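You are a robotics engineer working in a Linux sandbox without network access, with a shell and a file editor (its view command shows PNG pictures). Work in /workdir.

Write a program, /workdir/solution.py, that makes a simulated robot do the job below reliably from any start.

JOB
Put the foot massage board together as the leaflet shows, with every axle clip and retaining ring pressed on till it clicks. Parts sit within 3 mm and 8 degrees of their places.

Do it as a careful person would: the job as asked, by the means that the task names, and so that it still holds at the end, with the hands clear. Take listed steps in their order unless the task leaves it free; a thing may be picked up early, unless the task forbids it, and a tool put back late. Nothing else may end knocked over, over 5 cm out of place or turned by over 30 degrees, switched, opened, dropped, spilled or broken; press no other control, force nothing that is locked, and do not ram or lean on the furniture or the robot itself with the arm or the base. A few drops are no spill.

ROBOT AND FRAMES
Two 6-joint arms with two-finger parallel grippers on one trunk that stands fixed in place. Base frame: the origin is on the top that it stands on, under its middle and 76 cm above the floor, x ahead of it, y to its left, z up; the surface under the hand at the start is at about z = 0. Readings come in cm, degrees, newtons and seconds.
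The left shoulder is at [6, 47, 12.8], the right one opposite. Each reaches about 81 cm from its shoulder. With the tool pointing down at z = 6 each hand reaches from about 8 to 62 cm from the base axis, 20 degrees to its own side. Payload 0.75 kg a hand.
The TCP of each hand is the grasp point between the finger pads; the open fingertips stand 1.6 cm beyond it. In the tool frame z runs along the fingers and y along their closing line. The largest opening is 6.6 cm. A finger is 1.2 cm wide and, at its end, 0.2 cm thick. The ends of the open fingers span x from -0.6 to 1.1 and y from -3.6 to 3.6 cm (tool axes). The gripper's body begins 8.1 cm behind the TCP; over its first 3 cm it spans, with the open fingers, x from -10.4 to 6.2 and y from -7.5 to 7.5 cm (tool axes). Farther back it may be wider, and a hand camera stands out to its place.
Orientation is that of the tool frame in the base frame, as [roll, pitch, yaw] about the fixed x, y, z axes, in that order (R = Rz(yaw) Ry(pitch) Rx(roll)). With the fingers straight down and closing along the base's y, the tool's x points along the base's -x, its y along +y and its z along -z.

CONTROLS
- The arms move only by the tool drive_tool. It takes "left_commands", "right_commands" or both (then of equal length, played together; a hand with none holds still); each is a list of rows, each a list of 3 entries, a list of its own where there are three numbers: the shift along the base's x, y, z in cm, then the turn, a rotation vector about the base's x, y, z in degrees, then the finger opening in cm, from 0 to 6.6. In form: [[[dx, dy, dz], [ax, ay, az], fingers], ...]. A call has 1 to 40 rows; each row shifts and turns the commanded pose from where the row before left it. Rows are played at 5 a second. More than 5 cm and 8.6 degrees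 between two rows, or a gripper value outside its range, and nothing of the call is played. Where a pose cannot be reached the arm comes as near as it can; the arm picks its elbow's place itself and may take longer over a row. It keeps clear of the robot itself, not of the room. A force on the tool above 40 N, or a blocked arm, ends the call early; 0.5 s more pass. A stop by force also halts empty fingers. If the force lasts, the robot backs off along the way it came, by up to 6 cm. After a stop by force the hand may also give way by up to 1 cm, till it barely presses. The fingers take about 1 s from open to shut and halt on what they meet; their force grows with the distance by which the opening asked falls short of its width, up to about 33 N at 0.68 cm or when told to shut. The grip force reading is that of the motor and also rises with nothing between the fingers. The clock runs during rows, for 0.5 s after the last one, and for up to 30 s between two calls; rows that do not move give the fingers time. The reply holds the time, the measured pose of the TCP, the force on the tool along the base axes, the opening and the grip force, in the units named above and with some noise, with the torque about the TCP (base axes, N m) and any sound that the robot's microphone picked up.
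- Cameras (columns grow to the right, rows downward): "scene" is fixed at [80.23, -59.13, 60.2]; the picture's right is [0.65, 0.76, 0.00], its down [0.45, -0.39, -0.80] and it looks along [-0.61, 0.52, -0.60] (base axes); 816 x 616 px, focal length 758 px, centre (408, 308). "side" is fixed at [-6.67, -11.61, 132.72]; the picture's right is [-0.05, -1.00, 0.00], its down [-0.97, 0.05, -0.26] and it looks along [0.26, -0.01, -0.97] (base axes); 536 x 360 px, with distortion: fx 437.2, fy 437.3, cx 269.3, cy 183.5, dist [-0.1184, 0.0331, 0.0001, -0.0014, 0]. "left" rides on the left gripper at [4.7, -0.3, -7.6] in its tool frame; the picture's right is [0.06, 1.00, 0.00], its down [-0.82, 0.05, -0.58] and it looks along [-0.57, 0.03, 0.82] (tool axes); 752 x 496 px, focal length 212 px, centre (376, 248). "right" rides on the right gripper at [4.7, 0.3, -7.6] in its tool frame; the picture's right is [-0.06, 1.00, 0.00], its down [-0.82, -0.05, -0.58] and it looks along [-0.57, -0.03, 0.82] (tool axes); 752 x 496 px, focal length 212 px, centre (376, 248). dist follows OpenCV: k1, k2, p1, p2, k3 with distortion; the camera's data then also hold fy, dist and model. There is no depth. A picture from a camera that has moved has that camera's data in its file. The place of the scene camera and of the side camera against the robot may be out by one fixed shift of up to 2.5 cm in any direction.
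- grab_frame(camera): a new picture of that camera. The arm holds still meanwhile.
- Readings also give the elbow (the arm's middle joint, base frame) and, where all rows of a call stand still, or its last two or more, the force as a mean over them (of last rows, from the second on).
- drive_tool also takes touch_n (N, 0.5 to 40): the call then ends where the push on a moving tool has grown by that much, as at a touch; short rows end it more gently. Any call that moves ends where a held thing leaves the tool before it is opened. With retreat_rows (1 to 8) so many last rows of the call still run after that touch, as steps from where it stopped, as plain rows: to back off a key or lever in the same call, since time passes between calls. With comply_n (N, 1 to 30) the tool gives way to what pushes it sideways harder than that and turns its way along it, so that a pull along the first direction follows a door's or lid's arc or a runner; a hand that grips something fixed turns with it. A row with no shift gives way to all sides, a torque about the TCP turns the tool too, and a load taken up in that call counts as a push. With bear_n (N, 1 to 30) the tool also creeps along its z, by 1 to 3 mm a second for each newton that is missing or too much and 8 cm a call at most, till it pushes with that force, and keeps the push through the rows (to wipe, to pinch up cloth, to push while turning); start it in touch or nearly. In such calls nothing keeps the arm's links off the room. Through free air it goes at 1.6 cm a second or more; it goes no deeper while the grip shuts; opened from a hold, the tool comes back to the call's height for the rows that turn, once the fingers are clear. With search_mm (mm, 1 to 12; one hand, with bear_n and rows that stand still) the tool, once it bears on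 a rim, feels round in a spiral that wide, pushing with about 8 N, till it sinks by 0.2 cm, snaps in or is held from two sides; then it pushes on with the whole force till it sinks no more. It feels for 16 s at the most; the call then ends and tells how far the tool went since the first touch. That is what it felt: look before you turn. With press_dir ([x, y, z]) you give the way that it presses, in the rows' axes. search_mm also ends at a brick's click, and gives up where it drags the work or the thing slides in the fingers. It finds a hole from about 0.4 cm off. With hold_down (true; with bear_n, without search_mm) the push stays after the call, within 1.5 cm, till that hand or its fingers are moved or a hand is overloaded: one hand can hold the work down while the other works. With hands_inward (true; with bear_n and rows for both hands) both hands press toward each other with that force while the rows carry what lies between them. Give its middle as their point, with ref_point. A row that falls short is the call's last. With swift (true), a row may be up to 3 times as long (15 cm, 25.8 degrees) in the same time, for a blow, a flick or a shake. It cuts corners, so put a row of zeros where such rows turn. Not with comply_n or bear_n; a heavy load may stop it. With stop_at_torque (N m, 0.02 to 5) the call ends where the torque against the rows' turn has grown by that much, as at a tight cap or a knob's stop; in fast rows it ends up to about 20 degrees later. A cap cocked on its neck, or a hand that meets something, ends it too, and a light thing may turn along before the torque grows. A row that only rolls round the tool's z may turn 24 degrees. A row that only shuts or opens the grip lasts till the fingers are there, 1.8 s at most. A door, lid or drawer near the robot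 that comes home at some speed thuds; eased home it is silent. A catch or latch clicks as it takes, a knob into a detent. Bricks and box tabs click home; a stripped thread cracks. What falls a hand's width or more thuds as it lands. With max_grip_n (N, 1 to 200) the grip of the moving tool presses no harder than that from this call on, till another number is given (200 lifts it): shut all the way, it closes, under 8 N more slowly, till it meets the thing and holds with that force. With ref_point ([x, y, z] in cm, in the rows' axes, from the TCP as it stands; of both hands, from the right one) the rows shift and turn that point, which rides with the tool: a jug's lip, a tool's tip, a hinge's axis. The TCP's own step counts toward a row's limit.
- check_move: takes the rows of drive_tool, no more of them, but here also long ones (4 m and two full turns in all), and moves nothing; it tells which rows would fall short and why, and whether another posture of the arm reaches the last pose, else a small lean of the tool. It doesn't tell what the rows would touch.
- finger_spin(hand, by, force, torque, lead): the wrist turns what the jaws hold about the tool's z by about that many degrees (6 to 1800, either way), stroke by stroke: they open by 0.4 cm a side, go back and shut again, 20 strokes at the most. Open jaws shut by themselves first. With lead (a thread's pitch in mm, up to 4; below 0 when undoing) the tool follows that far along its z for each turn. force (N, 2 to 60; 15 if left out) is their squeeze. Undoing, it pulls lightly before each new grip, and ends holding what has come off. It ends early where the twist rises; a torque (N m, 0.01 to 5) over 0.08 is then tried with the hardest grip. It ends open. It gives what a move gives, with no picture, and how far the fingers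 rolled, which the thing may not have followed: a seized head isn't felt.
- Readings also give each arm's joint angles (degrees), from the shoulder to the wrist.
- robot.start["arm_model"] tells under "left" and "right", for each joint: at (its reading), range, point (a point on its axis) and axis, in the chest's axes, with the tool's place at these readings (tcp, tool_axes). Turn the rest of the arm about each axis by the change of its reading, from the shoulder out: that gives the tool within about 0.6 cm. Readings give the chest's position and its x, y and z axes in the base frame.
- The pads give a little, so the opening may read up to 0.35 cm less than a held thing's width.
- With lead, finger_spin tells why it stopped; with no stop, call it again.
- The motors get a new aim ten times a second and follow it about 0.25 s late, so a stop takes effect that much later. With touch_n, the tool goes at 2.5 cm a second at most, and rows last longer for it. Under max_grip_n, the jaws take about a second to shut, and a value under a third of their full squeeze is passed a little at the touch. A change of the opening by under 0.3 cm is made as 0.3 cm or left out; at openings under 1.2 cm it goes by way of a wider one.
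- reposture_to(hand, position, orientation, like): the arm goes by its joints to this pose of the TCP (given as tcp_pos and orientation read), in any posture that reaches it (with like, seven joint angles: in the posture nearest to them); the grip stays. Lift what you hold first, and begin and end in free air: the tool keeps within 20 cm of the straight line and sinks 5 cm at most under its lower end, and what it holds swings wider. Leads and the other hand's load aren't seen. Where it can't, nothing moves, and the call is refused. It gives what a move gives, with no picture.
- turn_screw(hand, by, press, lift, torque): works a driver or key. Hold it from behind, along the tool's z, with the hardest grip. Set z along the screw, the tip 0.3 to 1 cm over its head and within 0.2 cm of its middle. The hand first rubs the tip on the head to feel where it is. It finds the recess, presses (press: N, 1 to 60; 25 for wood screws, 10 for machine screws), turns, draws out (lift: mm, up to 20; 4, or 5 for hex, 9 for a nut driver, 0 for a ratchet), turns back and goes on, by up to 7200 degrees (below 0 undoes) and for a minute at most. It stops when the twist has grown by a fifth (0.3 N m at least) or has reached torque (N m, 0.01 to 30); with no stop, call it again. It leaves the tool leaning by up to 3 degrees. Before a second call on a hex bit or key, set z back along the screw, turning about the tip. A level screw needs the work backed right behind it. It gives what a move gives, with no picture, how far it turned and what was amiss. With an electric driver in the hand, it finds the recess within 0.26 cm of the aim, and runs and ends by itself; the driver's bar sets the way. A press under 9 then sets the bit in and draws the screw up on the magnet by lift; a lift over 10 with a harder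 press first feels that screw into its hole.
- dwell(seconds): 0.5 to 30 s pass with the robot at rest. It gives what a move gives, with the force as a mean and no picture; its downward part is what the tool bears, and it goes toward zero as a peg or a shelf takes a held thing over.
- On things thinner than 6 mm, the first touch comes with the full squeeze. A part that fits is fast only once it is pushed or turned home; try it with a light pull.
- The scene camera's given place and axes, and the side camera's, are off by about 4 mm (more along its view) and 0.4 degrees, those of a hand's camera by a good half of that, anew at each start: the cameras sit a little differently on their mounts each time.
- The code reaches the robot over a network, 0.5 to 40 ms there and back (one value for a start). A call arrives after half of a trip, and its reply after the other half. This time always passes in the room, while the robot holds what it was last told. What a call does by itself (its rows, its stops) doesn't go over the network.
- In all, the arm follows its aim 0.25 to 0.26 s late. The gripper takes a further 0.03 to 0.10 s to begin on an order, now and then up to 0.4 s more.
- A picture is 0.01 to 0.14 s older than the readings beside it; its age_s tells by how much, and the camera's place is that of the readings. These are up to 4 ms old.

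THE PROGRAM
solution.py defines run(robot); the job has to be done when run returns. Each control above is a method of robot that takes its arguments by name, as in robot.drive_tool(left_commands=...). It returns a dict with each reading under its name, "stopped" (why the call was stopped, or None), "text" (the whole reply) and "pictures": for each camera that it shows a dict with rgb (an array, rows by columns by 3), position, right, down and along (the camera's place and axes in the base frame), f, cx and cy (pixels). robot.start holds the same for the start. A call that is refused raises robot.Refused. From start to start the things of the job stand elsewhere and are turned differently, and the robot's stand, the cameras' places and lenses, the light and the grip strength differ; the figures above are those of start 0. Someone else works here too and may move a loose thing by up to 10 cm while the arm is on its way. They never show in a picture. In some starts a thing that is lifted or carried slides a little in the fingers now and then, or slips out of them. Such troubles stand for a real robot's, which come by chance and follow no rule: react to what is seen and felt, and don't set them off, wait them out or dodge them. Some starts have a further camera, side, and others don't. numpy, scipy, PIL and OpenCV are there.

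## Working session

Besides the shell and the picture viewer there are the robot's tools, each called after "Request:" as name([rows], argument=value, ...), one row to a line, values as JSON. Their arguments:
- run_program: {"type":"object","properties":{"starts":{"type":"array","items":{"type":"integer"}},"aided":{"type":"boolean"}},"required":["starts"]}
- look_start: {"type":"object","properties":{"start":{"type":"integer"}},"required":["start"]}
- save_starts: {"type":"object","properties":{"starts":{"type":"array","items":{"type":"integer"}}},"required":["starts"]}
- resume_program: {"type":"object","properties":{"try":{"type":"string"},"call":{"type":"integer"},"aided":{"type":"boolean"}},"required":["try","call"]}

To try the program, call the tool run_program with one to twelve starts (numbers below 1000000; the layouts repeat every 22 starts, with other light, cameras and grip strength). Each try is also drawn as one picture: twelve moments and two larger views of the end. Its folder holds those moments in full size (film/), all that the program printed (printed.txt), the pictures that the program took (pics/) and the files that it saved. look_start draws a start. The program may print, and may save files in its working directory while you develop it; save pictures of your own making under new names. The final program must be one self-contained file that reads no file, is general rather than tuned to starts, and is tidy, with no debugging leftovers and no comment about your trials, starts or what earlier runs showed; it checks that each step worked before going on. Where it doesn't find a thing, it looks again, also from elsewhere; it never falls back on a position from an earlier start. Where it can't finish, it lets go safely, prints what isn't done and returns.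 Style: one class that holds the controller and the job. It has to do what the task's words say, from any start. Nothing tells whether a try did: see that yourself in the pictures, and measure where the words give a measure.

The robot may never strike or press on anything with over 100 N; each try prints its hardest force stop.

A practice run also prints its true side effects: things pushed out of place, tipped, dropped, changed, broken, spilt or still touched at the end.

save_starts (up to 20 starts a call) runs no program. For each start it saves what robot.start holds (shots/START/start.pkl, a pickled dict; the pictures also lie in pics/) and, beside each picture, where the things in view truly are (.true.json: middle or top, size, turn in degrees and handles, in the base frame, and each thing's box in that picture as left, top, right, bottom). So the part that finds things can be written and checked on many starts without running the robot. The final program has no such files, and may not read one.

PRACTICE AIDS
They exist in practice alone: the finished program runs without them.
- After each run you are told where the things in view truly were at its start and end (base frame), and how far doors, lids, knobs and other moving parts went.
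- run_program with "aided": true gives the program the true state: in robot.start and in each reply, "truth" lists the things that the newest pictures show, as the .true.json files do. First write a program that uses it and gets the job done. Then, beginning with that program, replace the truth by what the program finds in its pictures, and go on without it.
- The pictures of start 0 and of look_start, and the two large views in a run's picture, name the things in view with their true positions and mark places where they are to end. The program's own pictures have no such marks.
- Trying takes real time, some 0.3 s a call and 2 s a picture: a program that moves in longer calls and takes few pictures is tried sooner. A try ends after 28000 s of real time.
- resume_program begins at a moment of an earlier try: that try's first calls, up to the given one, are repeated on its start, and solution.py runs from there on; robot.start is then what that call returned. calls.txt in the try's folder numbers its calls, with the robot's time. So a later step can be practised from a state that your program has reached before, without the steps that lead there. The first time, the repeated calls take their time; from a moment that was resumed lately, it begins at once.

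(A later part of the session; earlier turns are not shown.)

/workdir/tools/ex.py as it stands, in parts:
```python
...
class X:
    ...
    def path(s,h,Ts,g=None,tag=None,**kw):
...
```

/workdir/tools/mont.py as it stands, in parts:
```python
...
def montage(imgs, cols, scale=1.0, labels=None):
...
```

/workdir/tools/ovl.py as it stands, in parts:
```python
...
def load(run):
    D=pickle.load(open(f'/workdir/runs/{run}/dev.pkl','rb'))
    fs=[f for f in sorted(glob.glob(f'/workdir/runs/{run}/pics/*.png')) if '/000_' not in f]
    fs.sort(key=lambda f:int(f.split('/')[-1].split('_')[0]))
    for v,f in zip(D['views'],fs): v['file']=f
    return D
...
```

```bash
cd /workdir && cat src/c_vision.py src/d_search.py src/e_terrain.py
```

```text
# ---------------------------------------------------------------- outlines in pictures

def project(view, points):
    return points[..., :2] / points[..., 2:] * view.f + view.centre


def sample(image, pixels):
    pixels = pixels.astype(np.float32)
    return cv2.remap(image, pixels[..., 0], pixels[..., 1], cv2.INTER_LINEAR,
                     borderMode=cv2.BORDER_REPLICATE)


def grown(mask, radius):
    size = 2 * int(round(radius)) + 1
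    return cv2.dilate(mask, cv2.getStructuringElement(cv2.MORPH_ELLIPSE, (size, size)))


def contour(view, points):
    """The corners that outline a convex body in the camera's frame, cut off at the lens."""
    front = points[:, 2] > 1
    if not front.any():
        return None
    if not front.all():
        a, b = points[front][:, None], points[~front][None]
        cuts = a + (b - a) * (a[..., 2:] - 1) / (a[..., 2:] - b[..., 2:])
        points = np.vstack([points[front], cuts.reshape(-1, 3)])
    order = cv2.convexHull(project(view, points).astype(np.float32), returnPoints=False)
    return points[order[:, 0]]


def silhouette(view, solids, matrix):
    bodies = ([contour(view, points) for points in body] for body in placed(solids, matrix))
    return [body if all(rim is not None for rim in body) else body[:1]
            for body in bodies if body[0] is not None]


def paint(view, solids, matrix):
    """The mask of the pixels that these solids cover."""
    mask = np.zeros(view.size, np.uint8)
    for body in silhouette(view, solids, matrix):
        shapes = [cv2.fillConvexPoly(np.zeros_like(mask), np.round(project(view, ring) * 8)
                                     .astype(np.int32), 1, cv2.LINE_8, 3) for ring in body]
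        mask |= shapes[0] & ~np.bitwise_and.reduce(shapes[1:]) if body[1:] else shapes[0]
    return mask


def polygon(view, corners):
    """Pixel corners, side lengths and outward side normals of a contour."""
    start = project(view, corners)
    side = np.roll(start, -1, 0) - start
    length = norm(side, axis=1) + 1e-9
    return start, length, np.c_[side[:, 1], -side[:, 0]] / length[:, None]


def outside(polygons, pixels):
    """Signed pixel distance from a silhouette, capped at 5."""
    distance = np.full(len(pixels), 5.)
    for body in polygons:
        corners = body[0][0]
        near = ((pixels > corners.min(0) - 5) & (pixels < corners.max(0) + 5)).all(1)
        beyond = [(pixels[near] @ normal.T - (normal * start).sum(1)).max(1)
                  for start, _, normal in body]
        own = np.maximum(beyond[0], -np.max(beyond[1:], 0)) if body[1:] else beyond[0]
        distance[near] = np.minimum(distance[near], own)
    return distance


def outline(view, solids, matrix, hidden, spacing):
    """Points along the visible outline (camera frame) and its outward normals there."""
    bodies = silhouette(view, solids, matrix)
    polygons = [[polygon(view, ring) for ring in body] for body in bodies]
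    points, normals = [np.zeros((0, 3))], [np.zeros((0, 2))]
    for body, shapes in zip(bodies, polygons):
        for number, (ring, (_, length, normal)) in enumerate(zip(body, shapes)):
            ends = np.r_[0, np.cumsum(length)]
            stops = np.arange(spacing / 2, ends[-1], spacing)
            side = np.searchsorted(ends, stops) - 1
            a, b, share = ring[side], np.roll(ring, -1, 0)[side], (stops - ends[side]) / length[side]
            share = share * a[:, 2] / (share * a[:, 2] + (1 - share) * b[:, 2])
            points.append(a + share[:, None] * (b - a))
            normals.append(-normal[side] if number else normal[side])
    points, normals = np.vstack(points), np.vstack(normals)
    pixels = project(view, points)
    keep = ((pixels > 4) & (pixels < np.array(view.size[::-1]) - 5)).all(1)
    for along in (-3, 0, 3):
        column, row = np.round(pixels[keep] + along * normals[keep]).astype(int).T
        keep[keep] = hidden[row, column] == 0
    points, normals, pixels = points[keep], normals[keep], pixels[keep]
    on, out, under = outside(polygons, np.vstack(
        [pixels + along * normals for along in (0, 2.5, -1.5)])).reshape(3, -1)
    keep = (abs(on) < .05) & (out > 1.8) & (under < -.3)
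    return points[keep], normals[keep]


def edge_offsets(view, colour, pixels, normals, reach):
    """How far along each normal the colour's edge lies, and whether there is one."""
    steps = np.arange(-reach - 1.5, reach + 1.6, .5)
    profile = sample(view.rgb, pixels[:, None] + steps[:, None] * normals[:, None])
    profile = np.log(profile + 6) @ np.transpose(TONES[colour])
    wide, narrow = (norm(drop, axis=2) if colour == "steel" else drop[..., 0] for drop in (
        profile[:, :-6] - profile[:, 6:], profile[:, 2:-4] - profile[:, 4:-2]))
    steps = steps[3:-3]
    best = np.argmax((wide + narrow) * (1 - .5 * (steps / (reach + .5)) ** 2), 1)
    found = wide[np.arange(len(best)), best] > CONTRAST[colour]
    across = steps[best][:, None] + np.linspace(-1.75, 1.75, 8)
    rgb = sample(view.rgb, pixels[:, None] + across[..., None] * normals[:, None])
    rgb = rgb - rgb[:, -1:]
    inner = (rgb * rgb[:, :1]).sum(2) / ((rgb[:, :1] ** 2).sum(2) + 1e-6)
    return steps[best] - 2 + .5 * np.clip(inner, 0, 1).sum(1), found


def fit(view, layers, guess, pivot, spread, reaches, hidden, spacing=2., halo=.35):
    """Moves a model until its outline lies on the picture's edges.

    layers: (colour, solids) from front to back. guess: the model's pose in the base frame.
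    It may shift along and turn about the axes of pivot by about spread, and its outline may
    look wider or narrower all round by about halo pixels. The score is the share that fits.
    """
    pivot, start = inv(view.camera) @ pivot, inv(pivot) @ guess
    change, prior = np.zeros(6), np.diag(np.r_[spread, halo] ** -2.)
    for reach in reaches:
        matrix = pivot @ pose(change[:3], change[3:]) @ start
        cover, pieces = hidden, []
        for number, (colour, solids) in enumerate(layers):
            if number:
                cover = cover | grown(paint(view, layers[number - 1][1], matrix), 1)
            points, normals = outline(view, solids, matrix, cover, spacing)
            if len(points):
                pieces.append((points, normals, *edge_offsets(
                    view, colour, project(view, points), normals, reach)))
        if sum(piece[3].sum() for piece in pieces) < 10:
            return Record(pose=guess, score=0., edges=0)
        points, normals, offset, found = map(np.concatenate, zip(*pieces))
        points, normals, offset = points[found], normals[found], offset[found]
        push = np.c_[normals, -(normals * points[:, :2]).sum(1) / points[:, 2]]
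        push = (push * view.f / points[:, 2:]) @ pivot[:3, :3]
        levers = apply(inv(pivot), points) - change[:3]
        slope, step = np.c_[push, np.cross(levers, push), np.ones(len(push))], np.zeros(7)
        for rounds in range(2, 8):
            weight = 1 / (1 + ((offset - slope @ step) / max(.4, reach / rounds)) ** 2)
            weighted = slope.T * weight / EDGE_NOISE ** 2
            step = np.linalg.solve(weighted @ slope + prior,
                                   weighted @ offset - prior @ np.r_[change, 0])
        change[:3] += step[:3]
        change[3:] = between(np.eye(4), pose(turn=step[3:6]) @ pose(turn=change[3:]))[3:]
    edges = int((abs(offset - slope @ step) < .8).sum())
    known = weighted @ slope
    known = known[:6, :6] - np.outer(known[6, :6], known[6, :6]) / (known[6, 6] + prior[6, 6])
    return Record(pose=view.camera @ pivot @ pose(change[:3], change[3:]) @ start, change=change,
                  score=edges / len(found), edges=edges, information=known, halo=step[6])


# ---------------------------------------------------------------- searching pictures

def camera_pose(picture):
    axes = np.array([picture[name] for name in ("right", "down", "along")]).T
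    return pose(picture["position"], Rotation.from_matrix(axes).as_rotvec())


def develop(picture):
    """A picture as a view: its lens, its pixels and the colour of the wood in it."""
    rgb = picture["rgb"].astype(np.float32)
    some = np.log(rgb[::4, ::4].reshape(-1, 3) + 6)
    red, blue = some[:, 0] - some[:, 1], some[:, 2] - some[:, 1]
    wood = (red > 0) & (red < .45) & (blue < -.1) & (blue > -.7) & (some[:, 1] > 4)
    return Record(rgb=rgb, wood=np.median(some[wood] if wood.sum() > 100 else some, 0),
                  f=picture["f"], centre=np.array([picture["cx"], picture["cy"]]) - .5,
                  size=rgb.shape[:2])


def look_up(view, points):
    """The log colours, counted from the wood's, in whose direction these points lie,
    and which of the points the view shows."""
    points = apply(inv(view.camera), points)
    pixels = np.clip(project(view, np.maximum(points, (-np.inf, -np.inf, .1))), -9, 9999)
    shown = (pixels > 0).all(-1) & (pixels < view.size[::-1]).all(-1)
    shown &= (points[..., 2] > 1) & (sample(view.hidden, pixels) == 0)
    return np.log(sample(view.rgb, pixels) + 6) - view.wood, shown


def evidence(view, colour, points):
    """For each point: 1 where the view has this colour, -1 where not, 0 where it is hidden."""
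    logs, shown = look_up(view, points)
    red, blue, dark = logs[..., 0] - logs[..., 1], logs[..., 2] - logs[..., 1], -logs.mean(-1)
    margins = {"dark": [dark - .55], "grey": [blue - red - .25]}[colour]
    return np.float32(np.clip(np.min(margins, 0) / .1, -1, 1) * shown)


def plan_view(view, centre, half, cell):
    """A made-up view from the same lens straight down at a level square around centre."""
    side = 2 * int(half / cell) + 1
    plan = Record(camera=pose(view.camera[:3, 3], np.pi * X), size=(side, side), centre=0,
                  f=(view.camera[2, 3] - centre[2]) / cell)
    plan.centre = side // 2 - project(plan, apply(inv(plan.camera), centre)[0])
    row, column = (np.indices(plan.size) - side // 2) * cell
    plan.points = centre + np.dstack([column, -row, 0 * row])
    return plan


def match(view, layers, poses, radius, reach, cell, band):
    """Slides each pose's silhouette over the table; gives (score, pose), the best first."""
    centre = poses[0][:3, 3]
    wide = plan_view(view, centre, radius + reach, cell)
    tight = plan_view(view, centre, radius, cell)
    seen = [evidence(view, colour, wide.points) for colour, _ in layers]
    margin, matches = (wide.size[0] - tight.size[0]) // 2, []
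    for guess in poses:
        scores = 0
        for image, (_, solids) in zip(seen, layers):
            inside = paint(tight, solids, inv(tight.camera) @ guess)
            around = grown(inside, band / cell) - inside
            pattern = inside / max(inside.sum(), 1) - around / max(around.sum(), 1)
            scores = scores + cv2.matchTemplate(image, pattern.astype(np.float32), cv2.TM_CCORR)
        row, column = np.unravel_index(scores.argmax(), scores.shape)
        shift = np.array([column - margin, margin - row, 0]) * cell
        matches.append((scores.max() / (2 * len(layers)), moved(guess, shift)))
    return sorted(matches, key=lambda pair: -pair[0])


# ---------------------------------------------------------------- the table as a height map

CELL = .2
MAP_CORNER, MAP_SIZE = np.array([-8., -76.]), (400, 760)


def cells(points):
    """Row and column of the map for points in the base frame."""
    index = np.round((points[..., :2] - MAP_CORNER) / CELL).astype(int)
    return np.clip(index[..., 0], 0, MAP_SIZE[0] - 1), np.clip(index[..., 1], 0, MAP_SIZE[1] - 1)


def raise_map(heights, solids, place):
    for corners, *_ in placed(solids, place):
        outer = cv2.convexHull(np.int32(np.c_[cells(corners)[::-1]]))
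        column, row, width, depth = cv2.boundingRect(outer)
        patch = cv2.fillConvexPoly(np.zeros((depth, width), np.float32), outer - np.int32([column, row]),
                                   float(corners[:, 2].max()))
        window = heights[row:row + depth, column:column + width]
        np.maximum(window, patch, out=window)


def way_out(tool):
    """The direction, as near to straight up as can be, in which open jaws leave a part."""
    way = Z - tool[2, 1] * tool[:3, 1]
    return way / norm(way)
```

```bash
cd /workdir && cat src/f_class.py src/g_plan.py
```

```text
class Assembly:
    """The controller and the job."""

    def __init__(self, robot):
        self.robot = robot
        self.arms = [self.new_arm(name) for name in ("left", "right")]
        self.boards = []
        self.sightings, self.misfit = [], 0.
        self.loose, self.mounted = [], []
        self.ground = np.zeros(MAP_SIZE, np.float32)

    def new_arm(self, name):
        start = self.robot.start
        shoulder = np.add(start["chest position"], start["arm_model"][name]["point"][1])
        arm = Record(name=name, shoulder=shoulder, lag=np.zeros(6), opening=WIDEST, held=None,
                     errors=np.zeros(12), usual=np.zeros(12), doubt=np.r_[
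                         [3 * DEG] * 6, .15, .15, .3, [.25 * DEG] * 3])
        self.read(arm, start)
        arm.mount = inv(self.tool(arm)) @ camera_pose(start["pictures"][name])
        return arm

    # ------------------------------------------------------------ moving

    @staticmethod
    def read(arm, reply):
        turn = Rotation.from_euler("xyz", reply[arm.name + "_orientation"], degrees=True)
        arm.joints = inverse(arm.shoulder, pose(reply[arm.name + "_tcp_pos"], turn.as_rotvec()))
        arm.gap = reply[arm.name + "_finger_gap"]

    @staticmethod
    def tool(arm):
        """Where the tool truly is."""
        return forward(arm.shoulder, arm.joints + arm.errors[:6])[0]

    @staticmethod
    def camera(arm, joints):
        tool, hinges = forward(arm.shoulder, joints + arm.errors[:6])
        return tool @ arm.mount @ pose(arm.errors[6:9], arm.errors[9:]), hinges

    @staticmethod
    def solve(arm, tools):
        """The joint readings at which the tool truly has these poses."""
        return inverse(arm.shoulder, tools, STRETCH) - arm.errors[:6]

    def reaches(self, arm, tools):
        joints = inverse(arm.shoulder, tools) - arm.errors[:6]
        return ((joints > LOWEST) & (joints < HIGHEST)).all(-1)

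    def drive(self, arm, path, rest=1, pressing=False, **options):
        """Plays a path of joint readings, one a row, leading each joint by its friction."""
        def commanded(joints):
            return forward(arm.shoulder, joints - SAG)[0]

        aim, last, lag, way, rows = arm.joints + arm.lag, arm.joints, arm.lag, np.zeros(6), []
        for joints in path:
            turning = abs(joints - last) > .04 * DEG
            way = np.where(turning, np.sign(joints - last), way)
            lag = np.where(turning, way * play(joints), lag)
            preload = [last + lag] if not rows and abs(lag - arm.lag).max() > DEG else []
            for stop in preload + [joints + lag]:
                step = between(commanded(aim), commanded(stop))
                pieces = int(max(norm(step[:3]) / 4.8, norm(step[3:]) / (8.4 * DEG))) + 1
                step = step / pieces
                rows += [[step[:3].tolist(), (step[3:] / DEG).tolist(), arm.opening]] * pieces
                aim = stop
            last = joints
        rows += [[[0, 0, 0], [0, 0, 0], arm.opening]] * rest
        before, clicked = arm.joints, False
        for first in range(0, len(rows), 40):
            reply = self.robot.drive_tool(**{arm.name + "_commands": rows[first:first + 40]}, **options)
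            clicked |= "snap" in reply["text"] or "click" in reply["text"]
            if reply["stopped"]:
                break
        self.read(arm, reply)
        arm.lag, limit = aim - arm.joints, play(arm.joints)
        if reply["stopped"] or not pressing:
            followed = (abs(arm.joints - before) > .3 * DEG) & (way != 0)
            arm.lag = np.where(followed, way * limit, np.clip(arm.lag, -limit, limit))
        return Record(stopped=reply["stopped"], clicked=clicked)

    def line(self, arm, goal, pace=1., **options):
        """Moves the tool straight to a pose, by about pace cm a row."""
        start = self.tool(arm)
        step = between(start, goal)
        count = int(max(norm(step[:3]), norm(step[3:]) * 20) / pace) + 1
        tools = np.array([moved(start, step * share) for share in np.arange(1, count + 1) / count])
        return self.drive(arm, self.solve(arm, tools), **options)

    def settle(self, arm, goal, within=.06):
        """Corrects the tool's pose until it is within that many cm of the goal."""
        for _ in range(8):
            tool, hinges = forward(arm.shoulder, arm.joints + arm.errors[:6])
            miss = between(tool, goal)
            if norm(miss[3:]) > 1.2 * DEG or norm(miss[:3]) > .6:
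                self.line(arm, goal)
            elif norm(miss[:3] * (1, 1, .4)) > within:
                levers = np.cross(hinges[:3, 1], tool[:3, 3] - hinges[:3, 0]).T
                step = np.linalg.solve(levers.T @ levers + np.eye(3), levers.T @ miss[:3])
                self.drive(arm, [arm.joints + np.r_[step, 0, 0, 0]])
            else:
                return True
        return False

    def travel(self, arm, goal, height=13.):
        """Moves the tool to a pose by way of a safe height."""
        ends = np.array([self.tool(arm), goal])
        raised = ends.copy()
        raised[:, 2, 3] = np.maximum(ends[:, 2, 3], height)
        first, last = self.solve(arm, raised)
        shares = np.linspace(0, 1, 30)[:, None]
        across = np.array([forward(arm.shoulder, joints + arm.errors[:6])[0]
                           for joints in first + shares * (last - first)])
        across[:, 2, 3] = np.maximum(across[:, 2, 3], height)
        tools = np.concatenate([ends[:1], across, ends[1:]])
        steps = np.array([between(a, b) for a, b in zip(tools, tools[1:])])
        length = np.r_[0, np.cumsum(np.maximum(norm(steps[:, :3], axis=1), norm(steps[:, 3:], axis=1) * 28))]
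        count = int(length[-1] / 3) + 3
        speed = np.minimum(np.minimum(np.arange(count), np.arange(count)[::-1]) + 1, 3)
        stops = length[-1] * np.cumsum(speed) / speed.sum()
        path = np.array([np.interp(stops, length, column) for column in self.solve(arm, tools).T]).T
        return self.drive(arm, path, rest=2)

    def grip(self, arm, opening, **options):
        """Opens or shuts the fingers and waits for them."""
        rest = 2 + int(abs(arm.gap - opening) * .8)
        arm.opening = float(np.clip(opening, 0, WIDEST))
        return self.drive(arm, [], rest=rest, pressing=True, **options)

    # ------------------------------------------------------------ seeing

    def snap(self, arm):
        """Takes a picture with the arm's camera and masks its own fingers."""
        picture = self.robot.grab_frame(camera=arm.name)["pictures"][arm.name]
        arm.joints = inverse(arm.shoulder, camera_pose(picture) @ inv(arm.mount))
        view = develop(picture)
        view.arm, view.joints, view.camera = arm, arm.joints, self.camera(arm, arm.joints)[0]
        view.hidden = grown(paint(view, fingers(FINGER, arm.gap), inv(view.camera) @ self.tool(arm)), 3)
        view.hidden[-34:] = 1
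        view.tool = self.tool(arm)
        return view

    def cover(self, view, things):
        """The view's hidden pixels together with those that these things cover."""
        mask = np.zeros(view.size, np.uint8)
        for solids, place in things:
            mask |= paint(view, solids, inv(view.camera) @ place)
        return view.hidden | grown(mask, 3)

    def on_board(self):
        return [(kind.solids, self.board @ seat) for kind, seat in self.mounted]

    def find_mount(self, arm, view):
        """Measures from the open fingertips' outline how the camera sits on the hand."""
        camera = self.camera(arm, view.joints)[0]
        tool = self.tool(arm)
        ends = paint(view, fingers([box((0, .5, .6), (3, 3, 3))], arm.gap), inv(camera) @ tool)
        found = fit(view, [("dark", fingers([FINGERTIP], arm.gap))], tool, camera,
                    (.3, .3, .4, 1e-3, 1e-3, 1e-3), (12, 8, 5, 3, 2), 1 - ends, halo=.1)
        if found.score > .7 and found.edges > 80:
            arm.usual[6:9] = arm.errors[6:9] = arm.errors[6:9] - found.change[:3]
            arm.doubt[6:9] = (.03, .03, .05)
            view.camera = self.camera(arm, view.joints)[0]
        return found.score > .7

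    @property
    def board(self):
        x, y, yaw = self.boards[-1]
        return pose((x, y, 0), yaw * Z)

    def calibrate(self, sightings, boards):
        """The arms' errors and board places that explain these sightings best, and the misfit."""
        arms = [Record(**vars(arm)) for arm in self.arms]
        state = np.r_[arms[0].errors, arms[1].errors, np.ravel(boards)]
        usual = np.r_[arms[0].usual, arms[1].usual, np.ravel(boards)]
        prior = np.r_[arms[0].doubt, arms[1].doubt, np.full(state.size - 24, 100.)] ** -2
        for _ in range(6):
            arms[0].errors, arms[1].errors = state[:12], state[12:24]
            normal, pull = np.diag(prior), prior * (usual - state)
            misfit = (prior * (usual - state) ** 2).sum()
            for seen in sightings:
                camera, hinges = self.camera(arms[seen.arm], seen.joints)
                own, place = 12 * seen.arm, 24 + 3 * seen.board
                x, y, yaw = state[place:place + 3]
                miss = between(np.eye(4), seen.matrix @ inv(pose((x, y, 0), yaw * Z)) @ camera)
                points, axes = np.vstack([hinges[:, 0], (x, y, 0)]), np.vstack([hinges[:, 1], Z])
                twists = np.hstack([np.cross(axes, camera[:3, 3] - points) @ camera[:3, :3],
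                                    axes @ camera[:3, :3]]).T
                slope = np.zeros((6, state.size))
                slope[:, own:own + 12] = np.hstack([twists[:, :6], np.eye(6)])
                slope[:3, place:place + 2], slope[:, place + 2] = -camera[:2, :3].T, -twists[:, 6]
                square = miss @ seen.weight @ miss
                weighted = slope.T @ seen.weight / np.sqrt(1 + square / 20)
                normal, pull = normal + weighted @ slope, pull - weighted @ miss
                misfit += 40 * (np.sqrt(1 + square / 20) - 1)
            step = np.linalg.solve(normal, pull)
            state = state + step
            if step @ pull < .3:
                break
        return state, misfit

    def learn(self, view, found):
        """Adds a sighting of the board, which may have been moved; false if it cannot be right."""
        wobble = np.diag(np.r_[[.06] * 3, [.12 * DEG] * 3] ** 2)
        weight = inv(inv(found.information + 1e-3 * np.eye(6)) + wobble)
        place = (*found.pose[:2, 3], np.arctan2(found.pose[1, 0], found.pose[0, 0]))
        matrix = inv(view.camera) @ found.pose
        for boards in ([self.boards] if self.boards else []) + [self.boards + [place]]:
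            seen = Record(arm=int(view.arm is self.arms[1]), joints=view.joints, matrix=matrix,
                          weight=weight, board=len(boards) - 1)
            state, misfit = self.calibrate(self.sightings + [seen], boards)
            if misfit - self.misfit < 35:
                self.arms[0].errors, self.arms[1].errors = state[:12], state[12:24]
                self.boards, self.misfit = list(state[24:].reshape(-1, 3)), misfit
                self.sightings.append(seen)
                view.camera = self.camera(view.arm, view.joints)[0]
                view.tool, view.board = self.tool(view.arm), view.camera @ matrix
                return True
        return False

    def see_board(self, view, search=False):
        """Finds the board where it is expected or, with search, anywhere in the picture."""
        held = view.arm.held
        carried = [(held.kind.solids, view.tool @ held.grip)] if held else []
        hidden = self.cover(view, carried)
        if self.boards:
            found = fit(view, BOARD, self.board, view.camera, [.3] * 3 + [.6 * DEG] * 3, (6, 4, 2, 2),
                        self.cover(view, carried + self.on_board()), 3.)
            if found.score > .6 and found.edges > 60 and self.learn(view, found):
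                return True
        if not search:
            return False
        ahead = view.camera[:3, 3] + view.camera[:3, :3] @ (0, -.3, 1) * (view.camera[2, 3] - PLATE_TOP)
        lowered = [(colour, placed(solids, pose(-PLATE_TOP * Z))) for colour, solids in BOARD]
        poses = [pose((*ahead[:2], PLATE_TOP), yaw * Z) for yaw in np.arange(0, 360, 10) * DEG]
        best = None
        for score, guess in match(view, lowered, poses, 18, 30, .4, 1.2)[:4]:
            found = fit(view, BOARD, moved(guess, -PLATE_TOP * Z), view.camera, [3] * 3 + [6 * DEG] * 3,
                        (16, 12, 8, 5, 3, 2, 2), hidden, 3.)
            if found.score > .65 and found.edges > 120:
                return self.learn(view, found)
        return False

    def viewpoint(self, arm, target, distance, turn=0., lean=0.):
        """A tool pose in reach whose camera looks at the target from about that far."""
        out = target - arm.shoulder
        heading = np.arctan2(out[1], out[0])
        for lean in np.arange(lean, 70 * DEG, 5 * DEG):
            tool = pose(turn=heading * Z) @ pose(turn=(np.pi - lean) * Y) @ pose(turn=turn * Z)
            tool[:3, 3] = target - tool[:3, :3] @ (arm.mount[:3, 3] + distance * np.array([-.14, 0, .99]))
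            if self.reaches(arm, tool) and tool[2, 3] > 9:
                return tool
        return None

    # ------------------------------------------------------------ planning

    def terrain(self, without=None):
        """The heights of everything, widened by a tight and by a generous margin."""
        heights = self.ground.copy()
        things = [(part.kind.solids, part.pose) for part in self.loose if part is not without]
        for solids, place in things + self.on_board() + [(FITTINGS + PLATE, self.board)]:
            raise_map(heights, solids, place)
        return grown(heights, .2 / CELL), grown(heights, .6 / CELL)

    def rate(self, arm, tools, width, terrain):
        """What each tool pose costs with jaws opened for this width; infinite if it cannot be."""
        costs = np.full(len(tools), np.inf)
        usable = tools[:, 2, 2] < -np.cos(62 * DEG)
        for lift in (0, 3):
            usable[usable] = self.reaches(arm, pose(lift * Z) @ tools[usable])
        tools = tools[usable]
        points = apply(tools, hand_points(width + GRIP_ROOM))
        where = cells(points)
        tight, roomy = ((points[..., 2] - heights[where]).min(1) for heights in terrain)
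        joints = self.solve(arm, tools) / DEG
        cost = ((np.arccos(np.clip(-tools[:, 2, 2], -1, 1)) / (25 * DEG)) ** 2 + 2. * (roomy < .1)
                + .4 * (joints[:, 5] / 120) ** 4 + (40 / joints[:, 2]) ** 4)
        costs[usable] = np.where(tight > .1, cost, np.inf)
        return costs

    def options(self, kind, place, terrain):
        """The cost of each grasp on a part at this place, by arm and grasp, with the best twin."""
        tools = place @ kind.twins @ kind.grasps[:, None]
        costs = np.empty((2, *tools.shape[:2]))
        for number, arm in enumerate(self.arms):
            for width in set(kind.widths):
                same = np.equal(kind.widths, width)
                rated = self.rate(arm, tools[same].reshape(-1, 4, 4), width, terrain)
                costs[number, same] = rated.reshape(-1, len(kind.twins))
        return costs.min(2), tools[np.arange(len(tools)), costs.argmin(2)]
```

```bash
cd /workdir && cat tools/dev.py tools/exp1.py tools/ovl.py tools/moves.py tools/mont.py tools/truth.py; cat solution.py; cat build.sh
```

```text
"""instrumentation for practice runs"""
import pickle, time, numpy as np, copy, builtins, os
import core
from core import *
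np.set_printoptions(suppress=True,linewidth=200,precision=2)
def log(*a):
    with open('log.txt','a') as f: builtins.print(*a,file=f)
KIND={k.name:k for k in KINDS}
class Spy:
    def __init__(s,r,n=0): s.r=r; s.start=r.start; s.Refused=r.Refused; s.n=n; s.truth=r.start.get('truth'); s.last=r.start; s.pic=None; s.time=0
    def __getattr__(s,name):
        f=getattr(s.r,name)
        def call(**k):
            out=f(**k); s.n+=1
            if name=='grab_frame': s.truth=out.get('truth'); s.pic=out['pictures'][k['camera']]
            else:
                s.last=out; s.time=out.get('time',s.time)
                lines=[l for l in out['text'].split('\n') if not l.startswith(('time','left_','right_','chest','left joints','right joints','truth'))]
                if lines: log('   [call %d]'%s.n,' | '.join(lines)[:300])
            return out
        return call
def true_pose(t):
    k=KIND[t['name']]
    if 'roller' in k.name: return pose(t['centre'],t['yaw']*DEG*Z)
    return pose(t['centre'],t['yaw']*DEG*Z)
class Dev(Assembly):
    def __init__(s,robot):
        super().__init__(Spy(robot)); s.views=[]; s.moves=[]
    def snap(s,arm):
        v=super().snap(arm); s.k=len(s.views)
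        s.views.append(dict(n=s.robot.n,arm=arm.name,joints=v.joints,gap=arm.gap,truth=s.robot.truth,camera=v.camera,errors=arm.errors.copy(),tool=s.tool(arm),f=v.f,held=arm.held and (arm.held.kind.name,arm.held.grip.copy()),
            board=s.board if s.boards else None,mounted=[(k.name,T) for k,T in s.mounted],loose=[(p.kind.name,p.pose) for p in s.loose],tag=getattr(s,'tag',None)))
        return v
    def drive(s,arm,path,**k):
        q0,l0=arm.joints,arm.lag; r=super().drive(arm,path,**k)
        if len(path): s.moves.append(dict(arm=arm.name,q0=q0,lag0=l0,goal=path[-1],prev=path[-2] if len(path)>1 else q0,n=len(path),q=arm.joints,k=k,call=s.robot.n))
        return r
    def settle(s,arm,goal,*a,**k):
        n=s.robot.n; e0=between(s.tool(arm),goal)[:3]; r=super().settle(arm,goal,*a,**k); log('  settle',s.robot.n-n,e0,between(s.tool(arm),goal)[:3]); return r
    def dump(s):
        pickle.dump(dict(views=s.views,moves=s.moves,arms={a.name:dict(shoulder=a.shoulder,mount=a.mount,errors=a.errors) for a in s.arms},boards=s.boards,sightings=s.sightings),open('dev.pkl','wb'))
    def checkpoint(s,name):
        class P(pickle.Pickler):
            def persistent_id(p,o): return o.name if any(o is k for k in KINDS) else None
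        with open(f'ck_{name}.pkl','wb') as f: P(f).dump((s.robot.n,{k:v for k,v in vars(s).items() if k not in('robot','views','moves')}))
        log('checkpoint',name,'call',s.robot.n)
    @classmethod
    def resume(c,robot,path):
        class U(pickle.Unpickler):
            def persistent_load(u,n): return KIND[n]
        n,state=U(open(path,'rb')).load(); s=c.__new__(c); vars(s).update(state); s.robot=Spy(robot,n); s.views=[]; s.moves=[]; return s
from dev import *
def survey(d):
    L,R=d.arms
    for a,o in((R,L),(L,R)):
        park(d,o); side=np.sign(a.shoulder[1])
        tgt=np.array([29,-6,2.]) if not d.boards else d.board[:3,3]+2*Z
        d.travel(a,d.viewpoint(a,tgt,32),18); v=d.snap(a); log(a.name,'mount',d.find_mount(a,v),a.errors[6:9]); log('board',d.see_board(v,True),d.boards,d.misfit)
        for dist,turn,lean,off in((24,70,0,0),(22,-70,0,0),(20,0,25,0),(18,0,0,6),(18,0,0,-6)):
            T=d.viewpoint(a,apply(d.board,np.array([off,0,2.]))[0],dist,turn*DEG,lean*DEG)
            if T is None: log('none'); continue
            d.travel(a,T); v=d.snap(a); ok=d.see_board(v,True); log(ok,len(d.boards),'misfit %.1f'%d.misfit,a.errors[:6]/DEG)
def park(d,a): d.travel(a,pose(a.shoulder+(22,0,14),np.pi*Y),20)
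def truth_of(d,kind,P):
    c=[t for t in d.robot.truth if t['name']==kind.name]
    return min(c,key=lambda t:norm(P-t['centre'])) if c else None
def rel(d,kind,seat):
    b=[t for t in d.robot.truth if t['name']=='massage board']; t=truth_of(d,kind,(d.board@seat)[:3,3])
    if not b or not t: return None
    B=pose((*b[0]['centre'][:2],0),b[0]['yaw']*DEG*Z); return apply(inv(B),np.array(t['centre']))[0]-seat[:3,3],t['yaw']-b[0]['yaw'],t['tilt']
def see_held(d,v):
    h=v.arm.held; T=v.tool@h.grip; pv=v.tool.copy(); pv[:3,3]=T[:3,3]
    hid=v.hidden&~grown(paint(v,h.kind.solids,inv(v.camera)@T),8) if h.kind.colour!='dark' else v.hidden
    rot=1e-3 if h.kind.colour=='steel' else 5*DEG
    f=fit(v,[(h.kind.colour,h.kind.solids)],T,pv,[.3,.15,.3,rot,rot,rot],(8,5,3,2,2),v.hidden,2.)
    log('  held %.2f %d'%(f.score,f.edges),f.change[:3] if f.edges else '',f.change[3:]/DEG if f.edges else '')
    if f.score>.5: h.grip=inv(v.tool)@f.pose
def fetch(d,part,seat):
    k=part.kind; ter=d.terrain(part)
    c0,t0=d.options(k,part.pose,ter); c1,t1=d.options(k,d.board@pose((0 if k.clicks else .6)*Z)@seat,ter); c=c0+c1
    n,g=np.unravel_index(c.argmin(),c.shape); log(k.name,'cost',c0[n,g],c1[n,g],n,g)
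    if not np.isfinite(c[n,g]): return None
    a=d.arms[n]; o=d.arms[1-n]
    if abs(d.tool(o)[1,3])<40: park(d,o)
    T=t0[n,g]; grip=inv(T)@part.pose; a.opening=6.6
    d.travel(a,moved(T,way_out(T)*5)); d.tag='pre '+k.name; v=d.snap(a); d.see_board(v)
    rot=1e-3 if k.colour=='steel' else 2*DEG
    f=fit(v,[(k.colour,k.solids)],part.pose,pose(part.pose[:3,3]),[.5,.5,.1,rot,rot,10*DEG],(12,8,5,3,2,2),v.hidden,2.)
    log('  part %.2f %d'%(f.score,f.edges),f.pose[:3,3],truth_of(d,k,part.pose[:3,3])['centre'])
    if f.score>.4: part.pose=f.pose
    T=part.pose@inv(grip); a.opening=min(6.6,k.widths[g]+GRIP_ROOM)
    d.line(a,moved(T,way_out(T)*2.2)); d.settle(a,moved(T,way_out(T)*2.2),.1); d.line(a,T,.5); d.settle(a,T,.1)
    grip=inv(d.tool(a))@part.pose; d.grip(a,0); log('  gap',a.gap,d.robot.last[a.name+'_grip_force'])
    grip[1,3]=0; a.held=Record(kind=k,grip=grip); d.loose=[p for p in d.loose if p is not part]
    d.line(a,moved(T,way_out(T)*5)); d.tag='held '+k.name; v=d.snap(a); log('  gap',a.gap); see_held(d,v)
    tw=min(k.twins,key=lambda w:norm(between(d.board@seat@w@inv(a.held.grip),t1[n,g])[3:]))
    d.travel(a,pose(3.6*Z)@d.board@seat@tw@inv(a.held.grip)); d.tag='hover '+k.name
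    for lift in(k.entry+.4,k.entry):
        v=d.snap(a); ok=d.see_board(v); B=v.board if ok else d.board; log('  board',ok,len(d.boards),between(d.board@seat,B@seat)[:3],rel(d,k,seat)); see_held(d,v)
        G=B@seat@tw@inv(a.held.grip); d.line(a,pose(lift*Z)@G,.5); d.settle(a,pose(lift*Z)@G)
    return a,G
def state(d,a,G,t=''):
    l=d.robot.last; log('  ',t,'off',between(G,d.tool(a))[:3],'F',l[a.name+'_contact_force'],'gap',a.gap)
def press(d,a,G,k,seat,steps=(0,.6,1.2,1.8,2.3)):
    for i,over in enumerate(steps):
        if i==0: r=d.line(a,G,.3,pressing=True,rest=2)
        else:
            r=d.robot.drive_tool(**{a.name+'_commands':[[[0,0,-(over-steps[i-1])/2],[0,0,0],a.opening]]*2+[[[0,0,0],[0,0,0],a.opening]]*2}); aim=a.joints+a.lag; d.read(a,r)
            a.lag=inverse(a.shoulder,pose(-(over-steps[i-1])*Z)@forward(a.shoulder,aim)[0])-a.joints; r=Record(clicked='click' in r['text'],stopped=r['stopped'])
        state(d,a,G,over); d.snap(a); log('     truth',rel(d,k,seat))
        if r.clicked or r.stopped: break
    return r.clicked
def finish(d,a,k,seat):
    d.line(a,d.tool(a)@pose(-.05*Z),pressing=False); d.grip(a,a.gap+GRIP_ROOM); a.held=None; T=d.tool(a); d.line(a,moved(T,way_out(T)*5)); d.mounted.append((k,seat)); d.tag='done '+k.name; a.opening=6.6
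    d.grip(a,6.6); v=d.snap(a); log('  placed',d.see_board(v),rel(d,k,seat))
import sys,pickle,glob; sys.path.insert(0,'/workdir/tools')
from dev import *
from mont import montage
def load(run):
    D=pickle.load(open(f'/workdir/runs/{run}/dev.pkl','rb'))
    fs=[f for f in sorted(glob.glob(f'/workdir/runs/{run}/pics/*.png')) if '/000_' not in f]
    fs.sort(key=lambda f:int(f.split('/')[-1].split('_')[0]))
    for v,f in zip(D['views'],fs): v['file']=f
    return D
def view_of(D,k,final=True):
    v=D['views'][k]; rgb=cv2.imread(v['file'])[...,::-1]; w=develop(dict(rgb=rgb,f=v['f'],cx=376,cy=248))
    a=Record(**D['arms'][v['arm']],name=v['arm'],joints=v['joints'],gap=v['gap'],held=None)
    if not final: a.errors=v['errors']
    w.arm,w.joints,w.camera=a,a.joints,Assembly.camera(a,a.joints)[0]; w.truth=v['truth']; w.tool=Assembly.tool(a)
    w.hidden=grown(paint(w,fingers(FINGER,a.gap),inv(w.camera)@w.tool),3); w.hidden[-34:]=1
    return w
def canvas(w,gamma=.8): return np.ascontiguousarray((255*(w.rgb/255)**gamma).astype(np.uint8)[...,::-1])
def wire(im,w,solids,T,col=(0,255,0),k=1,o=(0,0)):
    for body in silhouette(w,solids,inv(w.camera)@T):
        for ring in body: cv2.polylines(im,[np.round(((project(w,ring)-o+.5)*k-.5)*8).astype(np.int32)],True,col,1,cv2.LINE_AA,3)
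    return im
def zoom(w,P,half,size=360,gamma=.8):
    c=project(w,apply(inv(w.camera),np.array(P,float))[0]); d=norm(w.camera[:3,3]-P); r=max(8,int(half*w.f/d*1.15)); o=np.round(c).astype(int)-r
    im=cv2.copyMakeBorder(canvas(w,gamma),400,400,400,400,cv2.BORDER_CONSTANT)[o[1]+400:o[1]+400+2*r,o[0]+400:o[0]+400+2*r]
    return cv2.resize(im,(size,size),interpolation=cv2.INTER_CUBIC),size/(2*r),o
import sys,pickle; sys.path.insert(0,'/workdir/tools')
from dev import *
D=pickle.load(open(f'/workdir/runs/{sys.argv[1]}/dev.pkl','rb'))
a,b=int(sys.argv[2]),int(sys.argv[3])
for m in D['moves']:
    if a<=m['call']<=b: print(m['call'],m['arm'][0],m['n'],'want',np.round((m['goal']-m['q0'])/DEG,2),'miss',np.round((m['q']-m['goal'])/DEG,2),'lag0',np.round(m['lag0']/PLAY,1))
import sys, cv2, numpy as np
def montage(imgs, cols, scale=1.0, labels=None):
    ims=[]
    for i,im in enumerate(imgs):
        if isinstance(im,str): im=cv2.imread(im)
        if scale!=1: im=cv2.resize(im,None,fx=scale,fy=scale,interpolation=cv2.INTER_AREA if scale<1 else cv2.INTER_CUBIC)
        else: im=im.copy()
        if labels: cv2.putText(im,str(labels[i]),(4,16),cv2.FONT_HERSHEY_SIMPLEX,0.55,(0,255,255),2)
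        ims.append(im)
    h=max(i.shape[0] for i in ims); w=max(i.shape[1] for i in ims)
    rows=(len(ims)+cols-1)//cols
    out=np.zeros((rows*h,cols*w,3),np.uint8)
    for k,im in enumerate(ims):
        r,c=divmod(k,cols); out[r*h:r*h+im.shape[0],c*w:c*w+im.shape[1]]=im
    return out
if __name__=='__main__':
    out,cols,scale=sys.argv[1],int(sys.argv[2]),float(sys.argv[3])
    fs=sys.argv[4:]
    cv2.imwrite(out,montage(fs,cols,scale,[f.split('/')[-1][:-4] if 'shots' not in f else f.split('/')[1] for f in fs]))
import json,glob,pickle
import numpy as np
def truth(s):
    out=[]
    for c in ['scene','side','left','right']:
        try: t=json.load(open(f'/workdir/shots/{s}/pics/000_{c}.true.json'))['things']
        except FileNotFoundError: continue
        for x in t:
            if not any(o['name']==x['name'] and o['centre']==x['centre'] for o in out): out.append(x)
    return out
def start(s): return pickle.load(open(f'/workdir/shots/{s}/start.pkl','rb'))
import sys; sys.path.insert(0,'/workdir/tools')
from exp1 import *
def run(robot):
    d=Dev(robot); L,R=d.arms
    try:
        T0=[t for t in robot.start['truth'] if t['name'] in KIND]
        for a,o in((R,L),(L,R)):
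            park(d,o); side=np.sign(a.shoulder[1]); d.tag='board'
            tgt=np.array([29,-6,2.]) if not d.boards else d.board[:3,3]+2*Z
            d.travel(a,d.viewpoint(a,tgt,32),18); v=d.snap(a); log(a.name,'mount',d.find_mount(a,v),a.errors[6:9]); log('board',d.see_board(v,True),d.boards,d.misfit)
            if not d.boards: return
            for dist,turn,lean,off in((24,70,0,0),(22,-70,0,0),(20,0,25,0),(18,0,0,6),(18,0,0,-6)):
                T=d.viewpoint(a,apply(d.board,np.array([off,0,2.]))[0],dist,turn*DEG,lean*DEG)
                if T is None: log('none'); continue
                d.travel(a,T); v=d.snap(a); ok=d.see_board(v,True); log(ok,len(d.boards),'misfit %.1f'%d.misfit,a.errors[:6]/DEG)
            d.tag='raster'
            for x,y in((22,19),(38,19),(38,33),(22,33),(22,47),(38,47),(30,60)):
                d.travel(a,d.viewpoint(a,np.array([x,y*side,2.]),28),18); v=d.snap(a); d.see_board(v)
            for t in sorted(T0,key=lambda t:t['centre'][1]):
                if (t['centre'][1]>-12)!=(side>0): continue
                d.tag=t; out=np.array(t['centre'])-a.shoulder
                T=pose(np.array(t['centre'])+(0,0,6.5),(np.arctan2(out[1],out[0])+np.random.uniform(-1.3,1.3))*Z)@DOWN
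                d.travel(a,T,11); d.snap(a)
    finally: d.dump()
#!/bin/sh
cd /workdir && cat src/*.py > tools/core.py && python -c "import sys; sys.path.insert(0,'tools'); import core"
```

```bash
cd /workdir && for s in 0 7 10 12; do echo == $s; grep -n "call" runs/011_start$s/log.txt | cut -c1-170 | head -8; done; python - <<'E'
import sys; sys.path.insert(0,'tools')
from ovl import *
for s in (0,7,10,12,13,19,21):
    D=load(f'011_start{s}')
    print('start',s)
    last=None
    for k,v in enumerate(D['views']):
        b=[t for t in v['truth'] if 'box' in t['name'] or 'latch' in t['name'] or 'lid' in t['name']]
        if b and (last is None or b[0]['centre']!=last):
            print(k,v['tag'] if isinstance(v['tag'],str) else v['tag']['name'],[(t['name'],t['centre'],t.get('size'),t.get('yaw')) for t in b]); last=b[0]['centre']
E
```

```text
== 0
8:   [call 34] stops so far: 1, the hardest at 41 N | stopped in row 16 (right hand): the force on the tool passed its limit at 41 N (the readings are from after the stop
9:   [call 36] stops so far: 1, the hardest at 41 N
10:   [call 38] stops so far: 2, the hardest at 41 N | stopped in row 12 (right hand): the force on the tool passed its limit at 40 N (the readings are from after the sto
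11:   [call 40] stops so far: 2, the hardest at 41 N
12:   [call 42] stops so far: 2, the hardest at 41 N
13:   [call 44] stops so far: 2, the hardest at 41 N
14:   [call 45] stops so far: 2, the hardest at 41 N
17:   [call 47] stops so far: 2, the hardest at 41 N
== 7
8:   [call 30] stops so far: 1, the hardest at 41 N | stopped in row 22 (right hand): the force on the tool passed its limit at 41 N (the readings are from after the stop
9:   [call 32] stops so far: 1, the hardest at 41 N
10:   [call 34] stops so far: 1, the hardest at 41 N
11:   [call 36] stops so far: 1, the hardest at 41 N
12:   [call 38] stops so far: 1, the hardest at 41 N
13:   [call 40] stops so far: 1, the hardest at 41 N
14:   [call 42] stops so far: 1, the hardest at 41 N
15:   [call 44] stops so far: 1, the hardest at 41 N
== 10
8:   [call 38] the right forearm leant on something, up to 9 N | stops so far: 1, the hardest at 43 N | stopped in row 24 (right hand): the force on the tool passed its l
9:   [call 40] stops so far: 1, the hardest at 43 N
10:   [call 42] stops so far: 1, the hardest at 43 N
11:   [call 44] stops so far: 1, the hardest at 43 N
12:   [call 45] stops so far: 1, the hardest at 43 N
15:   [call 47] stops so far: 1, the hardest at 43 N
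17:   [call 49] stops so far: 1, the hardest at 43 N
19:   [call 51] stops so far: 1, the hardest at 43 N
== 12
8:   [call 34] stops so far: 1, the hardest at 54 N | stopped in row 24 (right hand): the force on the tool passed its limit at 54 N (the readings are from after the stop
9:   [call 36] stops so far: 1, the hardest at 54 N
10:   [call 38] stops so far: 1, the hardest at 54 N
11:   [call 40] stops so far: 1, the hardest at 54 N
12:   [call 42] stops so far: 1, the hardest at 54 N
13:   [call 44] stops so far: 1, the hardest at 54 N
14:   [call 45] stops so far: 1, the hardest at 54 N
17:   [call 47] stops so far: 1, the hardest at 54 N
start 0
8 raster [('table box left latch', [33.7, -52.7, 11.9], None, None)]
13 large steel ball [('table box left latch', [33.4, -46.2, 11.9], None, None)]
14 small retaining ring [('table box left latch', [37.3, -44.9, 10.2], None, None)]
15 small steel ball [('table box left latch', [32.7, -42.0, 11.8], None, None)]
16 large retaining ring [('table box left latch', [44.0, -40.5, 12.9], None, None)]
17 small steel ball [('table box left latch', [36.2, -37.7, 13.0], None, None)]
19 small retaining ring [('table box left latch', [50.4, -32.4, 12.7], None, None)]
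21 board [('storage box', [35.7, -45.4, 9.5], [32.6, 20.2, 16.0], -99.0)]
25 board [('table box left latch', [38.6, -28.6, 14.4], None, None)]
26 board [('storage box', [35.7, -45.4, 9.5], [32.6, 20.2, 16.0], -99.0)]
start 7
8 raster [('table box left latch', [28.7, -52.7, 11.9], None, None)]
13 large retaining ring [('table box left latch', [35.2, -46.1, 11.7], None, None)]
14 large steel ball [('table box left latch', [25.0, -44.8, 12.5], None, None)]
15 small retaining ring [('table box left latch', [25.8, -45.0, 11.4], None, None)]
16 small steel ball [('table box left latch', [20.3, -38.9, 6.0], None, None)]
17 small steel ball [('table box left latch', [26.5, -38.3, 7.9], None, None)]
18 small retaining ring [('table box left latch', [34.6, -39.7, 11.6], None, None)]
21 board [('table box left latch', [40.7, -38.8, 9.7], None, None)]
start 10
8 raster [('table box left latch', [33.7, -42.7, 11.9], None, None)]
12 raster [('storage box', [34.0, -60.0, 8.0], [32.6, 20.2, 16.0], -89.0)]
13 large steel ball [('table box left latch', [28.2, -30.3, 5.3], None, None)]
14 small retaining ring [('table box left latch', [30.3, -29.4, 5.7], None, None)]
15 large retaining ring [('table box left latch', [39.6, -27.5, 6.6], None, None)]
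16 large steel ball [('table box left latch', [26.9, -30.0, 5.0], None, None)]
17 small steel ball [('table box left latch', [25.5, -27.9, 4.4], None, None)]
18 small steel ball [('table box left latch', [33.8, -27.9, 4.5], None, None)]
21 board [('table box left latch', [32.1, -35.8, 11.9], None, None)]
start 12
8 raster [('table box left latch', [28.7, -52.7, 11.9], None, None)]
13 large retaining ring [('table box left latch', [28.9, -45.6, 12.0], None, None)]
14 large steel ball [('table box left latch', [25.0, -44.8, 11.9], None, None)]
15 small retaining ring [('table box left latch', [29.1, -44.5, 11.3], None, None)]
16 small steel ball [('table box left latch', [26.8, -37.2, 8.4], None, None)]
17 small steel ball [('table box left latch', [31.4, -38.1, 9.6], None, None)]
18 small retaining ring [('table box left latch', [38.5, -35.1, 8.5], None, None)]
19 large steel ball [('table box left latch', [22.3, -32.3, 5.5], None, None)]
20 large retaining ring [('table box left latch', [28.2, -31.5, 5.1], None, None)]
21 board [('table box left latch', [29.5, -31.9, 13.1], None, None)]
start 13
8 raster [('table box left latch', [33.7, -47.7, 11.9], None, None)]
12 raster [('storage box', [34.0, -65.1, 8.0], [32.6, 20.2, 16.0], -89.0)]
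13 large steel ball [('table box left latch', [30.8, -41.2, 5.3], None, None)]
14 small retaining ring [('table box left latch', [38.7, -43.3, 11.9], None, None)]
15 large retaining ring [('table box left latch', [44.9, -34.0, 11.1], None, None)]
16 small steel ball [('table box left latch', [37.0, -33.3, 12.3], None, None)]
17 small steel ball [('table box left latch', [34.2, -32.0, 11.0], None, None)]
18 small retaining ring [('table box left latch', [49.8, -31.4, 12.7], None, None)]
21 board [('table box right latch', [37.3, -55.7, 13.4], None, None)]
25 board [('table box left latch', [40.2, -21.3, 15.7], None, None)]
26 board [('table box right latch', [37.3, -55.7, 13.4], None, None)]
start 19
8 raster [('table box left latch', [33.7, -52.7, 11.9], None, None)]
13 large steel ball [('table box left latch', [29.7, -44.6, 11.9], None, None)]
14 small retaining ring [('table box left latch', [35.8, -45.4, 11.8], None, None)]
15 large retaining ring [('table box left latch', [48.1, -44.3, 11.9], None, None)]
16 small steel ball [('table box left latch', [34.8, -39.3, 13.8], None, None)]
21 board [('storage box', [40.7, -58.4, 8.8], [32.6, 20.2, 16.0], -138.0)]
start 21
8 raster [('table box left latch', [28.7, -52.7, 11.9], None, None)]
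13 large retaining ring [('table box left latch', [30.0, -45.1, 8.6], None, None)]
14 large steel ball [('table box left latch', [24.4, -44.6, 12.9], None, None)]
15 small retaining ring [('table box left latch', [25.3, -43.9, 11.6], None, None)]
16 small steel ball [('table box left latch', [24.6, -38.5, 12.6], None, None)]
17 small steel ball [('table box left latch', [26.5, -37.6, 12.5], None, None)]
18 small retaining ring [('table box left latch', [31.3, -36.5, 13.0], None, None)]
19 large retaining ring [('table box left latch', [27.6, -36.7, 12.7], None, None)]
20 large steel ball [('table box left latch', [17.0, -38.6, 12.4], None, None)]
21 board [('storage box', [32.9, -45.8, 8.8], [32.6, 20.2, 16.0], -26.0)]
```

View /workdir/start0/pics/000_scene.png

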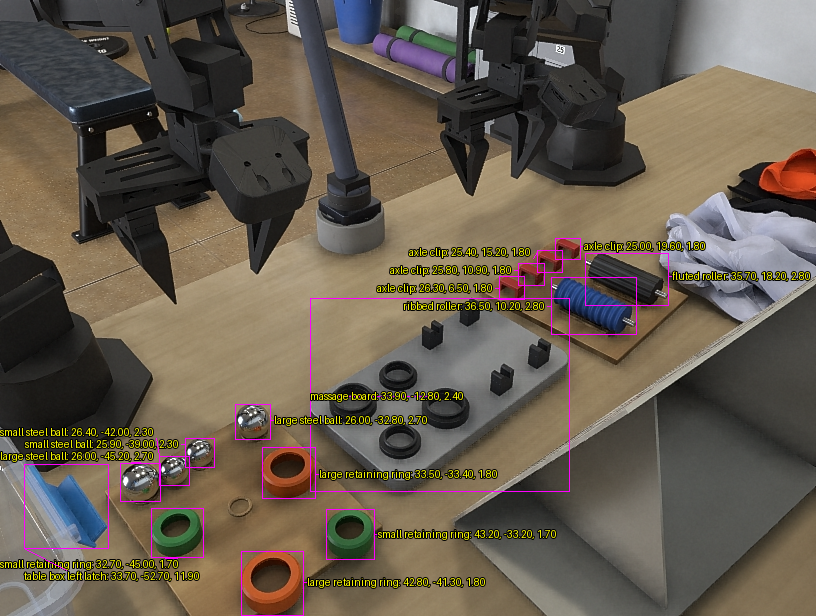

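```bash
cd /workdir && python - <<'E'
import sys; sys.path.insert(0,'tools')
from ovl import *
D=load('011_start10')
ims=[cv2.imread(D['views'][k]['file']) for k in (0,6,7,8,9,10,11,12)]
cv2.imwrite('/tmp/a.png',montage(ims,2,1.0,[0,6,7,8,9,10,11,12]))
for k in (0,6,7,8,9,10,11,12): print(k,D['views'][k]['tool'][:3,3],D['views'][k]['camera'][:3,3])
E
```

```text
0 [29.55 -5.9  25.49] [26.98 -9.65 33.14]
6 [ 22.67 -18.44  22.63] [ 19.97 -22.42  30.21]
7 [ 38.95 -18.94  22.06] [ 35.15 -21.77  29.69]
8 [ 38.71 -32.76  22.12] [ 34.24 -34.32  29.76]
9 [ 22.81 -33.01  22.48] [ 18.94 -35.88  30.05]
10 [ 22.61 -47.22  22.4 ] [ 17.86 -46.85  30.01]
11 [ 39.01 -47.29  21.94] [ 34.29 -46.9   29.56]
12 [ 30.46 -60.77  22.17] [ 26.45 -58.16  29.77]
```

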